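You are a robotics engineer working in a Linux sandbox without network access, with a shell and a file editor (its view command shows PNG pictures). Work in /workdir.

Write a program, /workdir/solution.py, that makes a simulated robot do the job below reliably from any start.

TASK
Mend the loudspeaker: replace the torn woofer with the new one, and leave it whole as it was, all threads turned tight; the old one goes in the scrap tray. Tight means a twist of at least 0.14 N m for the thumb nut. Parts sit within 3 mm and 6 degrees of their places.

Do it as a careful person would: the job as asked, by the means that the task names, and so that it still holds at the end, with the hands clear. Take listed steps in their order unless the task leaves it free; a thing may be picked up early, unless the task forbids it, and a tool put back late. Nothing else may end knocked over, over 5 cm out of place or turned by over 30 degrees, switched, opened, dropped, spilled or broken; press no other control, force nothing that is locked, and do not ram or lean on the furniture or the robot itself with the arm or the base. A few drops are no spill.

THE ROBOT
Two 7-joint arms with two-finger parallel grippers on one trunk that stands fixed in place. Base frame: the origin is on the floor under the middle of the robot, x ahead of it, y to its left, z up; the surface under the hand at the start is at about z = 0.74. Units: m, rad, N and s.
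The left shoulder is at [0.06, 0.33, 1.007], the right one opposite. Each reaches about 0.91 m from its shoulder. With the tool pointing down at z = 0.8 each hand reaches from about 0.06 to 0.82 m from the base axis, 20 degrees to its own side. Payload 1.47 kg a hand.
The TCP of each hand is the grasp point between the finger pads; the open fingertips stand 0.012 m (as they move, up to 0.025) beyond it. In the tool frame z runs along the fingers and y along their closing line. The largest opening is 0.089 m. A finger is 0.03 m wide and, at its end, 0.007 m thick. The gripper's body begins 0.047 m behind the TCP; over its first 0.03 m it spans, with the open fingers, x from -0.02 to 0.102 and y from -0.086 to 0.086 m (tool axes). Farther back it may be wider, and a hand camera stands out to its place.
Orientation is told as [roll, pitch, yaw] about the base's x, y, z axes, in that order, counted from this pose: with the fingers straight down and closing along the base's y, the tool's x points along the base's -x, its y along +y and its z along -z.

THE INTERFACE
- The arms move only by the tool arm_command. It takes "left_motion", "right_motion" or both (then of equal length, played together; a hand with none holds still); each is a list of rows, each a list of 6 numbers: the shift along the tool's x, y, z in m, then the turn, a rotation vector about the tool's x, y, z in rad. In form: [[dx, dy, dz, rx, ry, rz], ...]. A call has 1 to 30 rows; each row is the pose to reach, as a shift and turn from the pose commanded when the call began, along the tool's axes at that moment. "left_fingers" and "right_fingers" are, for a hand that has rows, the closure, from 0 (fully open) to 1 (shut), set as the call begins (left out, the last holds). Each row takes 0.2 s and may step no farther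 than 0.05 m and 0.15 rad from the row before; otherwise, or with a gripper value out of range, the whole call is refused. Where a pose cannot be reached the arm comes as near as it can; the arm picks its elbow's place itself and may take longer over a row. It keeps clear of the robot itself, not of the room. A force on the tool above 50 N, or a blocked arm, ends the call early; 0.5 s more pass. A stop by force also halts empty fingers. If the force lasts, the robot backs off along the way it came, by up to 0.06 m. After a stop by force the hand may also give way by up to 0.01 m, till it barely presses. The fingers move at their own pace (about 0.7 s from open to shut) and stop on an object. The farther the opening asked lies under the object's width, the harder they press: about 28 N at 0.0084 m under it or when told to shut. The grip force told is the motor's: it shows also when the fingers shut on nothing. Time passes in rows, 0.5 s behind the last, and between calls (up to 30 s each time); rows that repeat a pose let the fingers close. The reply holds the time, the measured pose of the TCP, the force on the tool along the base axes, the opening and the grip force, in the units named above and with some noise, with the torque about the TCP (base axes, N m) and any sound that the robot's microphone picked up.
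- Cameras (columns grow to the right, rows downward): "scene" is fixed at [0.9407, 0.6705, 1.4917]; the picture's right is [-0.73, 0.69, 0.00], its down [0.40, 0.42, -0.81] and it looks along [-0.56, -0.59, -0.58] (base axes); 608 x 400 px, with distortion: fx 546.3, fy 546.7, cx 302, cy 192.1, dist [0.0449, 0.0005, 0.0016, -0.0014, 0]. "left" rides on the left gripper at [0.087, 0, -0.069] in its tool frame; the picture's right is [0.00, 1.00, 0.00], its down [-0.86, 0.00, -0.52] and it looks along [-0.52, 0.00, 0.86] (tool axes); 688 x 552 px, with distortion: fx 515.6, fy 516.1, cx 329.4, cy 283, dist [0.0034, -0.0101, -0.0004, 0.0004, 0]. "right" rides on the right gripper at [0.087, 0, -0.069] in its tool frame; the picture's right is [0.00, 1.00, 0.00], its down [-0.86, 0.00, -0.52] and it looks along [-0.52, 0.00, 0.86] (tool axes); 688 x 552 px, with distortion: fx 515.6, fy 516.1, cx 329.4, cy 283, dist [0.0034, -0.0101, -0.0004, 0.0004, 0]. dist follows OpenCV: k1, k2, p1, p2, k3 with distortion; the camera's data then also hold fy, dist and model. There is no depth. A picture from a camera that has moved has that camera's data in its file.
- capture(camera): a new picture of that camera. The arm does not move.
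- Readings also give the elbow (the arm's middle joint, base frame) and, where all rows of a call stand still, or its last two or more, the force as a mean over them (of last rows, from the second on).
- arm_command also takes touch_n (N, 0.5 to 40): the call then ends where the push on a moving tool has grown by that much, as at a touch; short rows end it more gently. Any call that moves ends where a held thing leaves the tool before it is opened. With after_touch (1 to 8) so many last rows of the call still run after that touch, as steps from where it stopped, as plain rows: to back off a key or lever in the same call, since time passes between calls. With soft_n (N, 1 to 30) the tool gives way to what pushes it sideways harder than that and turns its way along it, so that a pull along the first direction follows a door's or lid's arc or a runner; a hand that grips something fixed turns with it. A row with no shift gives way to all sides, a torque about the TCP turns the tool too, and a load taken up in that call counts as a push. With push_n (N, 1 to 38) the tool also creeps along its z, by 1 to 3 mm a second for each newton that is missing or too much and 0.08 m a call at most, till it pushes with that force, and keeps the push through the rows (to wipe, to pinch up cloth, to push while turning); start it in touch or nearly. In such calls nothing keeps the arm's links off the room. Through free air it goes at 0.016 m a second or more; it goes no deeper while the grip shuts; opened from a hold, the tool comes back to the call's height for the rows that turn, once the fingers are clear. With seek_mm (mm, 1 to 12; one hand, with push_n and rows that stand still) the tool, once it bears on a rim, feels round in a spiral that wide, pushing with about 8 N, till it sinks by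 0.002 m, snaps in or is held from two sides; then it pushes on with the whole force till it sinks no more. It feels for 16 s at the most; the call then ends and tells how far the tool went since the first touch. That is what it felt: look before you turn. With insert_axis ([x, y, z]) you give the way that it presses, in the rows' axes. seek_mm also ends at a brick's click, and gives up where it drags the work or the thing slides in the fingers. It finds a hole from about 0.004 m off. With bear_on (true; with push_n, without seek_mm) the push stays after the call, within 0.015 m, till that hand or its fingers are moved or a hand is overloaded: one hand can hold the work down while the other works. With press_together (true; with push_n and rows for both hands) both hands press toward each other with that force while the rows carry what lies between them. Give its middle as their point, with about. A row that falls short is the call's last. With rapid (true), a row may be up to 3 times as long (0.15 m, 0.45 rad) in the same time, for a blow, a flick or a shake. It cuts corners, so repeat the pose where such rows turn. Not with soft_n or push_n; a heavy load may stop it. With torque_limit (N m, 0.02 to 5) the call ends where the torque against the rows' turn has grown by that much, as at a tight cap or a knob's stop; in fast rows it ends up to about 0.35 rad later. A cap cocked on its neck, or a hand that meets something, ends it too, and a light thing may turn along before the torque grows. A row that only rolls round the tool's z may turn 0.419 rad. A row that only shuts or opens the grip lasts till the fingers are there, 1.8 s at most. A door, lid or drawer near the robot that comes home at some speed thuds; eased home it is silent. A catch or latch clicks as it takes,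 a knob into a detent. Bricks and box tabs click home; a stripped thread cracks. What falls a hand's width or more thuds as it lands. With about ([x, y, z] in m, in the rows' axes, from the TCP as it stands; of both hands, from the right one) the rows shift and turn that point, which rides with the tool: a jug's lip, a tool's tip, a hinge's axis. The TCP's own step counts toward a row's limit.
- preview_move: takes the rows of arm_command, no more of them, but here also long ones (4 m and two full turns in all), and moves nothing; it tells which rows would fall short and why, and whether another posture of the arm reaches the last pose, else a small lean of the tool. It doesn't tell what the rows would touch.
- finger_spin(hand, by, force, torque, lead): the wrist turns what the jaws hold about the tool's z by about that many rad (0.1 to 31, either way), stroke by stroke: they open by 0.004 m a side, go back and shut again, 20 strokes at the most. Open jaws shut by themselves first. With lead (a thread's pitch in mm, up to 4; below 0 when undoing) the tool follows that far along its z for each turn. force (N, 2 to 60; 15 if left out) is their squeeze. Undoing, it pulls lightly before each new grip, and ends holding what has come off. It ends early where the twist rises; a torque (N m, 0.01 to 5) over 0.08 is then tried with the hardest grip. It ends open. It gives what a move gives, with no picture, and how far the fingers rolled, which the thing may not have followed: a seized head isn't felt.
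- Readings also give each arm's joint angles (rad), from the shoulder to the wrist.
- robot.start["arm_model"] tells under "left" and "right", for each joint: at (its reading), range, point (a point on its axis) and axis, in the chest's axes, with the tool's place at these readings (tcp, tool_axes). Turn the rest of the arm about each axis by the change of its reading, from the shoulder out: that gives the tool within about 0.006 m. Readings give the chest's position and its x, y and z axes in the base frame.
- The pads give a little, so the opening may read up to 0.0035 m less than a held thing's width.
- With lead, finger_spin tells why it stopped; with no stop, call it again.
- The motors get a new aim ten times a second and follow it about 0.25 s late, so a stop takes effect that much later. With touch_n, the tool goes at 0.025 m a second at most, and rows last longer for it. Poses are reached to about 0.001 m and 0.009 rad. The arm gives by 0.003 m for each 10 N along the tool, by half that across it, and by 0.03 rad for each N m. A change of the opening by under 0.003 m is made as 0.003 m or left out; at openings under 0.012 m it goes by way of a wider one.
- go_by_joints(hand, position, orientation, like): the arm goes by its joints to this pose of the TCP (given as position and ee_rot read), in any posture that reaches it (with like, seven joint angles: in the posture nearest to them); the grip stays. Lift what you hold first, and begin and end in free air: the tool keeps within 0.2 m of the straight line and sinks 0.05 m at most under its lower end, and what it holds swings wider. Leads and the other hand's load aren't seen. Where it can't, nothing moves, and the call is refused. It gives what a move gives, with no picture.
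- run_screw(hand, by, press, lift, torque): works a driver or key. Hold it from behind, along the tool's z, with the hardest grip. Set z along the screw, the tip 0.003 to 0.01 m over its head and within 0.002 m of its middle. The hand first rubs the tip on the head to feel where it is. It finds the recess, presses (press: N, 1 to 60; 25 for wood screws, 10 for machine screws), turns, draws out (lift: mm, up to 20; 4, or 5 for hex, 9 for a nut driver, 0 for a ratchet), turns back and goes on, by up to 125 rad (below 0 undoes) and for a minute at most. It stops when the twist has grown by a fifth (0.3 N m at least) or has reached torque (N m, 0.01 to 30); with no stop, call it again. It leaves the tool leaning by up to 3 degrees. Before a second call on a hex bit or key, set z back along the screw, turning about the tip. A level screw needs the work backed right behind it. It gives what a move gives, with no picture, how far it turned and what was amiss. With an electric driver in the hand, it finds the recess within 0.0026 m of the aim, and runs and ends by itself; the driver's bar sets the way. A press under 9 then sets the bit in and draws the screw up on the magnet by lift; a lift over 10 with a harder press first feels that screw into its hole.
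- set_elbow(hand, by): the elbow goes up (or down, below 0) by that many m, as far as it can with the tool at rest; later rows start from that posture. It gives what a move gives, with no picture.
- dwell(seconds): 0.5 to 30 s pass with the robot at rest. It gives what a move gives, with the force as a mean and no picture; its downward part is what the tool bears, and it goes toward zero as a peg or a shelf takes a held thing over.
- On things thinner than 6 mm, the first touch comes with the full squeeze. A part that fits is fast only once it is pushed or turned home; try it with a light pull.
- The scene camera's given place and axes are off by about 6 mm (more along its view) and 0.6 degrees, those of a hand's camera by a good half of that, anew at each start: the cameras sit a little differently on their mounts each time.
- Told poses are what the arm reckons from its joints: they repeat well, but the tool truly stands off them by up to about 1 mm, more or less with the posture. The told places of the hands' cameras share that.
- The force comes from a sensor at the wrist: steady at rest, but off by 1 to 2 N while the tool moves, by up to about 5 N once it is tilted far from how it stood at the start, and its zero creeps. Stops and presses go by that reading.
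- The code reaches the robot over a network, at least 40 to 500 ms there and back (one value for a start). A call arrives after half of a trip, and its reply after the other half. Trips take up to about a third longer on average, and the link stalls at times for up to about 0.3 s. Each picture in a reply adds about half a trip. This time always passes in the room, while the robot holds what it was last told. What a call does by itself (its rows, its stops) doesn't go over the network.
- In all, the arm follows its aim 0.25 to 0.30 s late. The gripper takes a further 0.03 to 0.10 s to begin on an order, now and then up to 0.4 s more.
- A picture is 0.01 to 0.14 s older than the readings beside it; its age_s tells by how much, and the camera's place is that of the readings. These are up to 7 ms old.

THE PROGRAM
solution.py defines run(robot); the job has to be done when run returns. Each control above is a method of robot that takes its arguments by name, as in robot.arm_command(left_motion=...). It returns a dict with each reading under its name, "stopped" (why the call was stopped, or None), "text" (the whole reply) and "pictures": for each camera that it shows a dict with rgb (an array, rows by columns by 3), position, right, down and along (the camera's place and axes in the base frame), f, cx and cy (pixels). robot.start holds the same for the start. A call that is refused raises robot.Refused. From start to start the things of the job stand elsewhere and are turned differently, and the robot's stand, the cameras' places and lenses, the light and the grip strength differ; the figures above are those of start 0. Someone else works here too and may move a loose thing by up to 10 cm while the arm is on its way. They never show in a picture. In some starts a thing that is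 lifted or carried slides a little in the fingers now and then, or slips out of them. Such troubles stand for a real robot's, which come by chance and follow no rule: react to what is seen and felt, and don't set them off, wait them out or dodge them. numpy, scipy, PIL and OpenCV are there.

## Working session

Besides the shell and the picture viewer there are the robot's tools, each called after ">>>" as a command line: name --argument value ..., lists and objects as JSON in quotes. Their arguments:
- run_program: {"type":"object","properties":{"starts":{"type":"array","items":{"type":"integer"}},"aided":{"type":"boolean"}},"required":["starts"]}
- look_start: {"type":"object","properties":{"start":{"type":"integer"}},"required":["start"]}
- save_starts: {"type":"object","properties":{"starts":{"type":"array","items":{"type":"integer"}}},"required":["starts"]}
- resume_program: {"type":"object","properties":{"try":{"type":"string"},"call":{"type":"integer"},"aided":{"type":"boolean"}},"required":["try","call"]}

Start 0 reads:
clock: 0.0
left_position: [0.4323, 0.2377, 1.0534]
left_ee_rot: [0.0, 0.0, 0.002]
left_contact_force: [0.0, 0.0, 0.0]
left_moment: [0.0, 0.0, 0.0]
left_grip_width: 0.0888
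left_grip_force: 0.1
left_joint angles: [1.979, -1.189, -0.946, 2.025, -0.92, 1.902, -2.04]
left_elbow: [0.202, 0.5518, 1.1449]
right_position: [0.3844, -0.0762, 1.1487]
right_ee_rot: [-0.002, 0.0, 0.0]
right_contact_force: [0.0, 0.0, 0.0]
right_moment: [0.0, 0.0, 0.0]
right_grip_width: 0.0888
right_grip_force: 0.0
right_joint angles: [0.663, -0.188, 0.002, 1.721, -0.002, 1.609, -2.477]
right_elbow: [0.0571, -0.332, 1.3049]
chest position: [-0.0002, -0.0001, 1.007]
chest axes: [[1.0, 0.0004, 0.0], [-0.0004, 1.0, 0.0], [0.0, 0.0, 1.0]]
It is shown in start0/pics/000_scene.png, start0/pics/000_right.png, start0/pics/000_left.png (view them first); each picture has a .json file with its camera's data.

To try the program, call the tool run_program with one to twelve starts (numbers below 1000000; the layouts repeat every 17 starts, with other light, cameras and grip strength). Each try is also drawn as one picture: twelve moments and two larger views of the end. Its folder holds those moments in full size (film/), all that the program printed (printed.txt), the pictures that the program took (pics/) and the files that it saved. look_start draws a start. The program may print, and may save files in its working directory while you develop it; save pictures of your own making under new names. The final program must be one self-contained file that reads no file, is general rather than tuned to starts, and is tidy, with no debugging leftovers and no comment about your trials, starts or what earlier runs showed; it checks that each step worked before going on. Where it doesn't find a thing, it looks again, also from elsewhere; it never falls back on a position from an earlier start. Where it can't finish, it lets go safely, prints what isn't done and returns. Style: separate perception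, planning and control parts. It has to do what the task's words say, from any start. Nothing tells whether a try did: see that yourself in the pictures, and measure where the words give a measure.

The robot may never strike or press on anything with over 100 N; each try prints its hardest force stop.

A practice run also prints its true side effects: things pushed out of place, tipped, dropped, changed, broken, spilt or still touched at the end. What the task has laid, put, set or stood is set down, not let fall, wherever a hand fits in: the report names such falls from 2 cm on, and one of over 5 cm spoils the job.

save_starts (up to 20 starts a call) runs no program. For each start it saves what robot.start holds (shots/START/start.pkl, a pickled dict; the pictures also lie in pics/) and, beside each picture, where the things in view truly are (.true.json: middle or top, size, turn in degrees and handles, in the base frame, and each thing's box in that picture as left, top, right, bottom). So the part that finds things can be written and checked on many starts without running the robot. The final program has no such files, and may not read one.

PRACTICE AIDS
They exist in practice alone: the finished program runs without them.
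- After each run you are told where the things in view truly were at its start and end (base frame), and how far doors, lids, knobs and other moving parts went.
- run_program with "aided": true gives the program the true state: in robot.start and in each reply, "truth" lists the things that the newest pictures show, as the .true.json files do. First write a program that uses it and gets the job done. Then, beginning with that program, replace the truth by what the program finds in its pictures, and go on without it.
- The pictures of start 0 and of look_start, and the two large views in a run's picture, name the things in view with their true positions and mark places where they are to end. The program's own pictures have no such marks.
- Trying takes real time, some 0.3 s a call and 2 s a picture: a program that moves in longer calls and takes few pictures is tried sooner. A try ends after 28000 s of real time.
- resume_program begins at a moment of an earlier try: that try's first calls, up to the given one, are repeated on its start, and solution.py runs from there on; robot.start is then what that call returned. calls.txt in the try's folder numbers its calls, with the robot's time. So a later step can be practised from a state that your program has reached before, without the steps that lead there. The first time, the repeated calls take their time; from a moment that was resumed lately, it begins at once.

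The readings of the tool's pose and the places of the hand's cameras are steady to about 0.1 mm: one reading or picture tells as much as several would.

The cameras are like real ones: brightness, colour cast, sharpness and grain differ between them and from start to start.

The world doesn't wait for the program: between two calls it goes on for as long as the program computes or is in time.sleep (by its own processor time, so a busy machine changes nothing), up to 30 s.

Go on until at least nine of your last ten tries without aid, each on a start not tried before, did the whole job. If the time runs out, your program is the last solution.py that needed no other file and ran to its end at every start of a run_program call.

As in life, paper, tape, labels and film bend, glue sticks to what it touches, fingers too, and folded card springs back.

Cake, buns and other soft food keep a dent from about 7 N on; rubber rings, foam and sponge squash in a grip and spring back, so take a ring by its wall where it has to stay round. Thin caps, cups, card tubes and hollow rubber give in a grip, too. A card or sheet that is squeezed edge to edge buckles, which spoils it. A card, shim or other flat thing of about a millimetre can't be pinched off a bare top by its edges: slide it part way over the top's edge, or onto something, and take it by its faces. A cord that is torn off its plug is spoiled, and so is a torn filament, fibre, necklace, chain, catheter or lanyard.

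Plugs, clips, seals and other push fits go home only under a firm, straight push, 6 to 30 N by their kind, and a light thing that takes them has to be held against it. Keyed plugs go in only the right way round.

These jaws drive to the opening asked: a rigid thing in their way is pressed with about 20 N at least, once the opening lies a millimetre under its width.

```bash
cd /workdir; ls -laR . | head -50; cat start0/pics/*.json; nproc; python3 -V
```

```text
.:
total 16
drwxr-xr-x  4 agent agent 4096 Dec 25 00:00 .
drwxr-xr-x 22 root  root  4096 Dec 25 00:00 ..
drwxr-xr-x  2 agent agent 4096 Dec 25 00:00 pics
drwxr-xr-x  3 agent agent 4096 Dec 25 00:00 start0

./pics:
total 8
drwxr-xr-x 2 agent agent 4096 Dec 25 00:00 .
drwxr-xr-x 4 agent agent 4096 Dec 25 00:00 ..

./start0:
total 12
drwxr-xr-x 3 agent agent 4096 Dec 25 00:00 .
drwxr-xr-x 4 agent agent 4096 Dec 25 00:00 ..
drwxr-xr-x 2 agent agent 4096 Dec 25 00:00 pics

./start0/pics:
total 1244
drwxr-xr-x 2 agent agent   4096 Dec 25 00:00 .
drwxr-xr-x 3 agent agent   4096 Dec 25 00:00 ..
-rw-r--r-- 1 agent agent    269 Jan  1  1970 000_left.json
-rw-r--r-- 1 agent agent 474451 Jan  1  1970 000_left.png
-rw-r--r-- 1 agent agent    272 Jan  1  1970 000_right.json
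-rw-r--r-- 1 agent agent 409945 Jan  1  1970 000_right.png
-rw-r--r-- 1 agent agent    276 Jan  1  1970 000_scene.json
-rw-r--r-- 1 agent agent 362010 Jan  1  1970 000_scene.png
{"position": [0.3456, 0.2372, 1.122], "right": [-0.002, 1.0, -0.0004], "down": [0.856, 0.0019, 0.517], "along": [0.517, 0.0007, -0.856], "f": 515.6, "cx": 329.4, "cy": 283.0, "fy": 516.1, "dist": [0.0034, -0.0101, -0.0004, 0.0004, 0], "model": "radial", "age_s": 0.015}{"position": [0.2975, -0.0768, 1.2185], "right": [0.0, 1.0, -0.0013], "down": [0.8557, 0.0006, 0.5175], "along": [0.5175, -0.001, -0.8557], "f": 515.6, "cx": 329.4, "cy": 283.0, "fy": 516.1, "dist": [0.0034, -0.0101, -0.0004, 0.0004, 0], "model": "radial", "age_s": 0.035}{"position": [0.9407, 0.6705, 1.4917], "right": [-0.7259, 0.6878, 0.0], "down": [0.3998, 0.4219, -0.8137], "along": [-0.5597, -0.5907, -0.5812], "f": 546.3, "cx": 302.0, "cy": 192.1, "fy": 546.7, "dist": [0.0449, 0.0005, 0.0016, -0.0014, 0], "model": "radial", "age_s": 0.036}2
Python 3.13.15
```

View /workdir/start0/pics/000_scene.png

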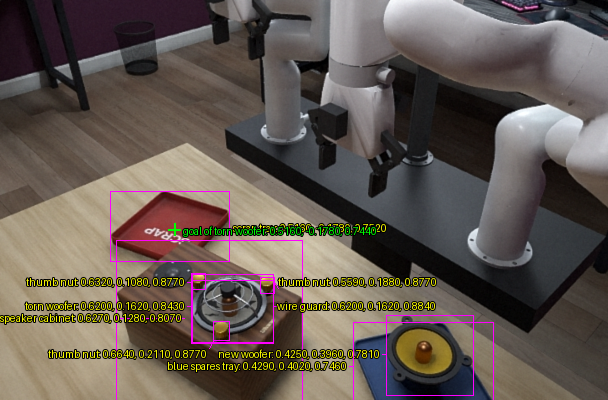

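View /workdir/start0/pics/000_right.png

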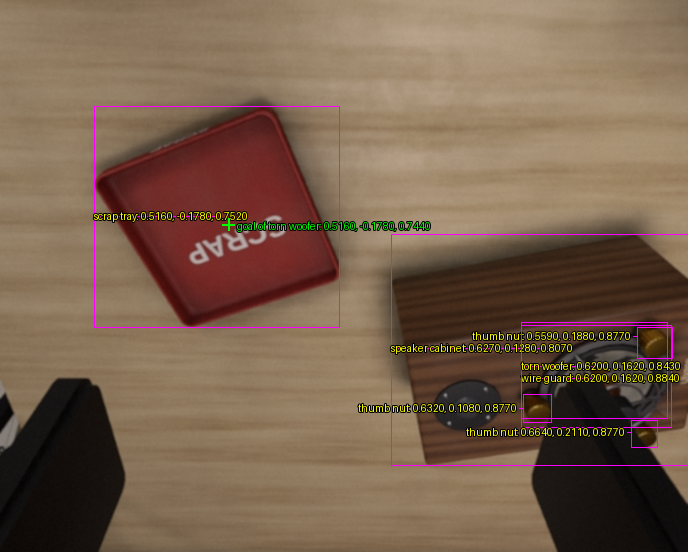

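View /workdir/start0/pics/000_left.png

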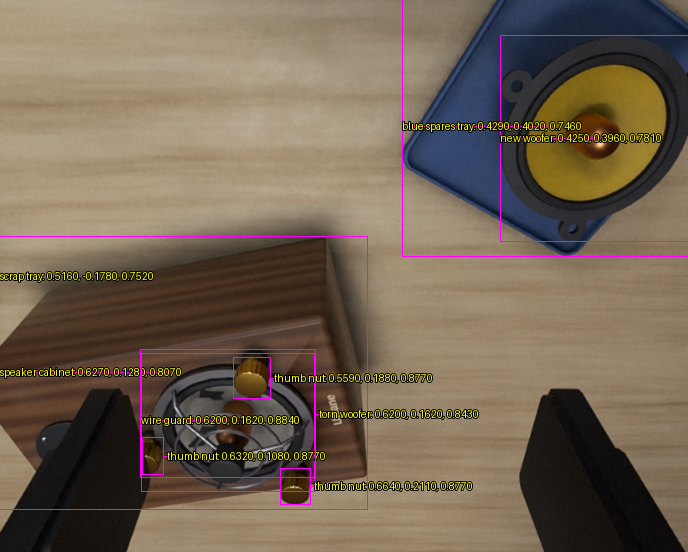

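>>> save_starts --starts '[0,1,2,3,4,5,6,7,8,9,10,11,12,13,14,15,16]'

```text
shots/0: start.pkl, pics/000_scene.true.json, pics/000_right.true.json, pics/000_left.true.json
shots/1: start.pkl, pics/000_scene.true.json, pics/000_right.true.json, pics/000_left.true.json
shots/2: start.pkl, pics/000_scene.true.json, pics/000_right.true.json, pics/000_left.true.json
shots/3: start.pkl, pics/000_scene.true.json, pics/000_right.true.json, pics/000_left.true.json
shots/4: start.pkl, pics/000_scene.true.json, pics/000_right.true.json, pics/000_left.true.json
shots/5: start.pkl, pics/000_scene.true.json, pics/000_right.true.json, pics/000_left.true.json
shots/6: start.pkl, pics/000_scene.true.json, pics/000_right.true.json, pics/000_left.true.json
shots/7: start.pkl, pics/000_scene.true.json, pics/000_right.true.json, pics/000_left.true.json
shots/8: start.pkl, pics/000_scene.true.json, pics/000_right.true.json, pics/000_left.true.json
shots/9: start.pkl, pics/000_scene.true.json, pics/000_right.true.json, pics/000_left.true.json
shots/10: start.pkl, pics/000_scene.true.json, pics/000_right.true.json, pics/000_left.true.json
shots/11: start.pkl, pics/000_scene.true.json, pics/000_right.true.json, pics/000_left.true.json
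shots/12: start.pkl, pics/000_scene.true.json, pics/000_right.true.json, pics/000_left.true.json
shots/13: start.pkl, pics/000_scene.true.json, pics/000_right.true.json, pics/000_left.true.json
shots/14: start.pkl, pics/000_scene.true.json, pics/000_right.true.json, pics/000_left.true.json
shots/15: start.pkl, pics/000_scene.true.json, pics/000_right.true.json, pics/000_left.true.json
shots/16: start.pkl, pics/000_scene.true.json, pics/000_right.true.json, pics/000_left.true.json
```

```bash
cd /workdir; ls shots/0 shots/0/pics; cat shots/0/pics/000_scene.true.json; echo; python3 -c "
import pickle
d=pickle.load(open('shots/0/start.pkl','rb'))
for k,v in d.items():
    if k=='pictures':
        for c,p in v.items(): print(c,{a:(b if a!='rgb' else b.shape) for a,b in p.items()})
    else: print(k,repr(v))
"
```

```text
shots/0:
pics
start.pkl

shots/0/pics:
000_left.json
000_left.png
000_left.true.json
000_right.json
000_right.png
000_right.true.json
000_scene.json
000_scene.png
000_scene.true.json
{"time_s": 0.0, "things": [{"name": "speaker cabinet", "centre": [0.627, 0.128, 0.807], "size": [0.25, 0.155, 0.135], "yaw": -78.0, "tilt": 0, "foot_top_z": [0.74, 0.875], "box": [116, 240, 302, 402]}, {"name": "new woofer", "centre": [0.425, 0.396, 0.781], "size": [0.128, 0.126, 0.075], "yaw": -119.0, "tilt": 0, "foot_top_z": [0.744, 0.819], "box": [386, 315, 473, 395]}, {"name": "wire guard", "centre": [0.62, 0.162, 0.884], "size": [0.128, 0.126, 0.037], "yaw": -78.0, "tilt": 0, "foot_top_z": [0.866, 0.903], "box": [192, 274, 273, 342]}, {"name": "thumb nut", "centre": [0.632, 0.108, 0.877], "size": [0.022, 0.022, 0.018], "yaw": -78.0, "tilt": 0, "foot_top_z": [0.868, 0.886], "box": [191, 273, 205, 289]}, {"name": "thumb nut", "centre": [0.664, 0.211, 0.877], "size": [0.022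, 0.022, 0.018], "yaw": -78.0, "tilt": 0, "foot_top_z": [0.868, 0.886], "box": [213, 321, 229, 340]}, {"name": "thumb nut", "centre": [0.559, 0.188, 0.877], "size": [0.022, 0.022, 0.018], "yaw": -78.0, "tilt": 0, "foot_top_z": [0.868, 0.886], "box": [260, 277, 274, 293]}, {"name": "torn woofer", "centre": [0.62, 0.162, 0.843], "size": [0.128, 0.126, 0.075], "yaw": -78.0, "tilt": 0, "foot_top_z": [0.806, 0.881], "box": [191, 280, 273, 343]}, {"name": "scrap tray", "top": [0.516, -0.178, 0.744], "size": [0.17, 0.17], "yaw": -69.0}, {"name": "blue spares tray", "centre": [0.429, 0.402, 0.746], "size": [0.17, 0.17, 0.012], "yaw": -119.0, "tilt": 0, "foot_top_z": [0.74, 0.752], "box": [353, 322, 493, 402]}, {"name": "scrap tray", "centre": [0.516, -0.178, 0.752], "size": [0.18, 0.18, 0.025], "yaw": -69.0, "tilt": 0, "foot_top_z": [0.74, 0.765], "box": [110, 191, 229, 261]}]}
stopped None
text 'clock: 0.0\nleft_position: [0.4323, 0.2377, 1.0534]\nleft_ee_rot: [0.0, 0.0, 0.002]\nleft_contact_force: [0.0, 0.0, 0.0]\nleft_moment: [0.0, 0.0, 0.0]\nleft_grip_width: 0.0888\nleft_grip_force: 0.1\nleft_joint angles: [1.979, -1.189, -0.946, 2.025, -0.92, 1.902, -2.04]\nleft_elbow: [0.202, 0.5518, 1.1449]\nright_position: [0.3844, -0.0762, 1.1487]\nright_ee_rot: [-0.002, 0.0, 0.0]\nright_contact_force: [0.0, 0.0, 0.0]\nright_moment: [0.0, 0.0, 0.0]\nright_grip_width: 0.0888\nright_grip_force: 0.0\nright_joint angles: [0.663, -0.188, 0.002, 1.721, -0.002, 1.609, -2.477]\nright_elbow: [0.0571, -0.332, 1.3049]\nchest position: [-0.0002, -0.0001, 1.007]\nchest axes: [[1.0, 0.0004, 0.0], [-0.0004, 1.0, 0.0], [0.0, 0.0, 1.0]]'
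clock 0.0
left_position [0.4323, 0.2377, 1.0534]
left_ee_rot [0.0, 0.0, 0.002]
left_contact_force [0.0, 0.0, 0.0]
left_moment [0.0, 0.0, 0.0]
left_grip_width 0.0888
left_grip_force 0.1
left_joint angles [1.979, -1.189, -0.946, 2.025, -0.92, 1.902, -2.04]
left_elbow [0.202, 0.5518, 1.1449]
right_position [0.3844, -0.0762, 1.1487]
right_ee_rot [-0.002, 0.0, 0.0]
right_contact_force [0.0, 0.0, 0.0]
right_moment [0.0, 0.0, 0.0]
right_grip_width 0.0888
right_grip_force 0.0
right_joint angles [0.663, -0.188, 0.002, 1.721, -0.002, 1.609, -2.477]
right_elbow [0.0571, -0.332, 1.3049]
chest position [-0.0002, -0.0001, 1.007]
chest axes [[1.0, 0.0004, 0.0], [-0.0004, 1.0, 0.0], [0.0, 0.0, 1.0]]
scene {'position': array([0.9407, 0.6705, 1.4917]), 'right': array([-0.7259,  0.6878,  0.    ]), 'down': array([ 0.3998,  0.4219, -0.8137]), 'along': array([-0.5597, -0.5907, -0.5812]), 'f': 546.3, 'cx': 302.0, 'cy': 192.1, 'fy': 546.7, 'dist': array([ 0.0449,  0.0005,  0.0016, -0.0014,  0.    ]), 'model': 'radial', 'age_s': 0.036, 'rgb': (400, 608, 3)}
right {'position': array([ 0.2975, -0.0768,  1.2185]), 'right': array([ 0.    ,  1.    , -0.0013]), 'down': array([8.557e-01, 6.000e-04, 5.175e-01]), 'along': array([ 0.5175, -0.001 , -0.8557]), 'f': 515.6, 'cx': 329.4, 'cy': 283.0, 'fy': 516.1, 'dist': array([ 0.0034, -0.0101, -0.0004,  0.0004,  0.    ]), 'model': 'radial', 'age_s': 0.035, 'rgb': (552, 688, 3)}
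left {'position': array([0.3456, 0.2372, 1.122 ]), 'right': array([-2.e-03,  1.e+00, -4.e-04]), 'down': array([0.856 , 0.0019, 0.517 ]), 'along': array([ 5.17e-01,  7.00e-04, -8.56e-01]), 'f': 515.6, 'cx': 329.4, 'cy': 283.0, 'fy': 516.1, 'dist': array([ 0.0034, -0.0101, -0.0004,  0.0004,  0.    ]), 'model': 'radial', 'age_s': 0.015, 'rgb': (552, 688, 3)}
arm_model {'left': {'at': [1.97903, -1.18944, -0.94579, 2.02476, -0.92031, 1.90154, -2.04064], 'range': [[-3.05433, 3.05433], [-2.02458, 2.05949], [-3.05433, 3.05433], [-0.05236, 3.15905], [-3.05433, 3.05433], [-1.65806, 3.10669], [-3.05433, 3.05433]], 'point': [[0.06, 0.33, 0.0], [0.06, 0.33, 0.0], [0.168, 0.5796, 0.1091], [0.2025, 0.5522, 0.1376], [0.3976, 0.3052, 0.2932], [0.3976, 0.3052, 0.2932], [0.4322, 0.2375, 0.1962]], 'axis': [[0.0, 0.0, -1.0], [0.9178, -0.397, 0.0], [-0.3685, -0.8519, -0.3722], [0.6569, 0.0447, -0.7527], [-0.4295, 0.8426, -0.3249], [0.8909, 0.4541, 0.0], [0.0, 0.0001, 1.0]], 'slides': [False, False, False, False, False, False, False], 'tcp': [0.4322, 0.2375, 0.0464], 'tool_axes': [[-1.0, -0.0015, 0.0], [-0.0015, 1.0, -0.0001], [0.0, -0.0001, -1.0]]}, 'right': {'at': [0.66288, -0.18884, 0.00175, 1.72072, -0.00087, 1.60972, -2.47662], 'range': [[-3.05433, 3.05433], [-2.02458, 2.05949], [-3.05433, 3.05433], [-0.05236, 3.15905], [-3.05433, 3.05433], [-1.65806, 3.10669], [-3.05433, 3.05433]], 'point': [[0.06, -0.33, 0.0], [0.06, -0.33, 0.0], [0.0166, -0.3638, 0.2878], [0.0572, -0.332, 0.2976], [0.3243, -0.1228, 0.3884], [0.3243, -0.1228, 0.3884], [0.3842, -0.076, 0.2914]], 'axis': [[0.0, 0.0, 1.0], [-0.6154, 0.7882, 0.0], [-0.148, -0.1155, 0.9822], [-0.6167, 0.7872, -0.0003], [0.7866, 0.6163, 0.0388], [-0.6167, 0.7872, -0.0012], [0.0006, -0.0011, -1.0]], 'slides': [False, False, False, False, False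, False, False], 'tcp': [0.3842, -0.0762, 0.1416], 'tool_axes': [[-1.0, 0.0005, -0.0006], [0.0005, 1.0, -0.0011], [0.0006, -0.0011, -1.0]]}}
```

```bash
cd /workdir; mkdir -p tmp; python3 -c "
import pickle, numpy as np, cv2
ims=[]
for s in range(17):
    d=pickle.load(open(f'shots/{s}/start.pkl','rb'))
    im=d['pictures']['scene']['rgb'].copy()
    im=cv2.resize(im,(608,400))
    cv2.putText(im,str(s),(5,25),0,1,(255,255,0),2)
    ims.append(im)
ims.append(ims[0]*0)
for k in range(2):
    g=np.vstack([np.hstack(ims[k*9+i*3:k*9+i*3+3]) for i in range(3)])
    cv2.imwrite(f'tmp/scenes{k}.png',g[:,:,::-1])
"
```

```text
(no output)
```

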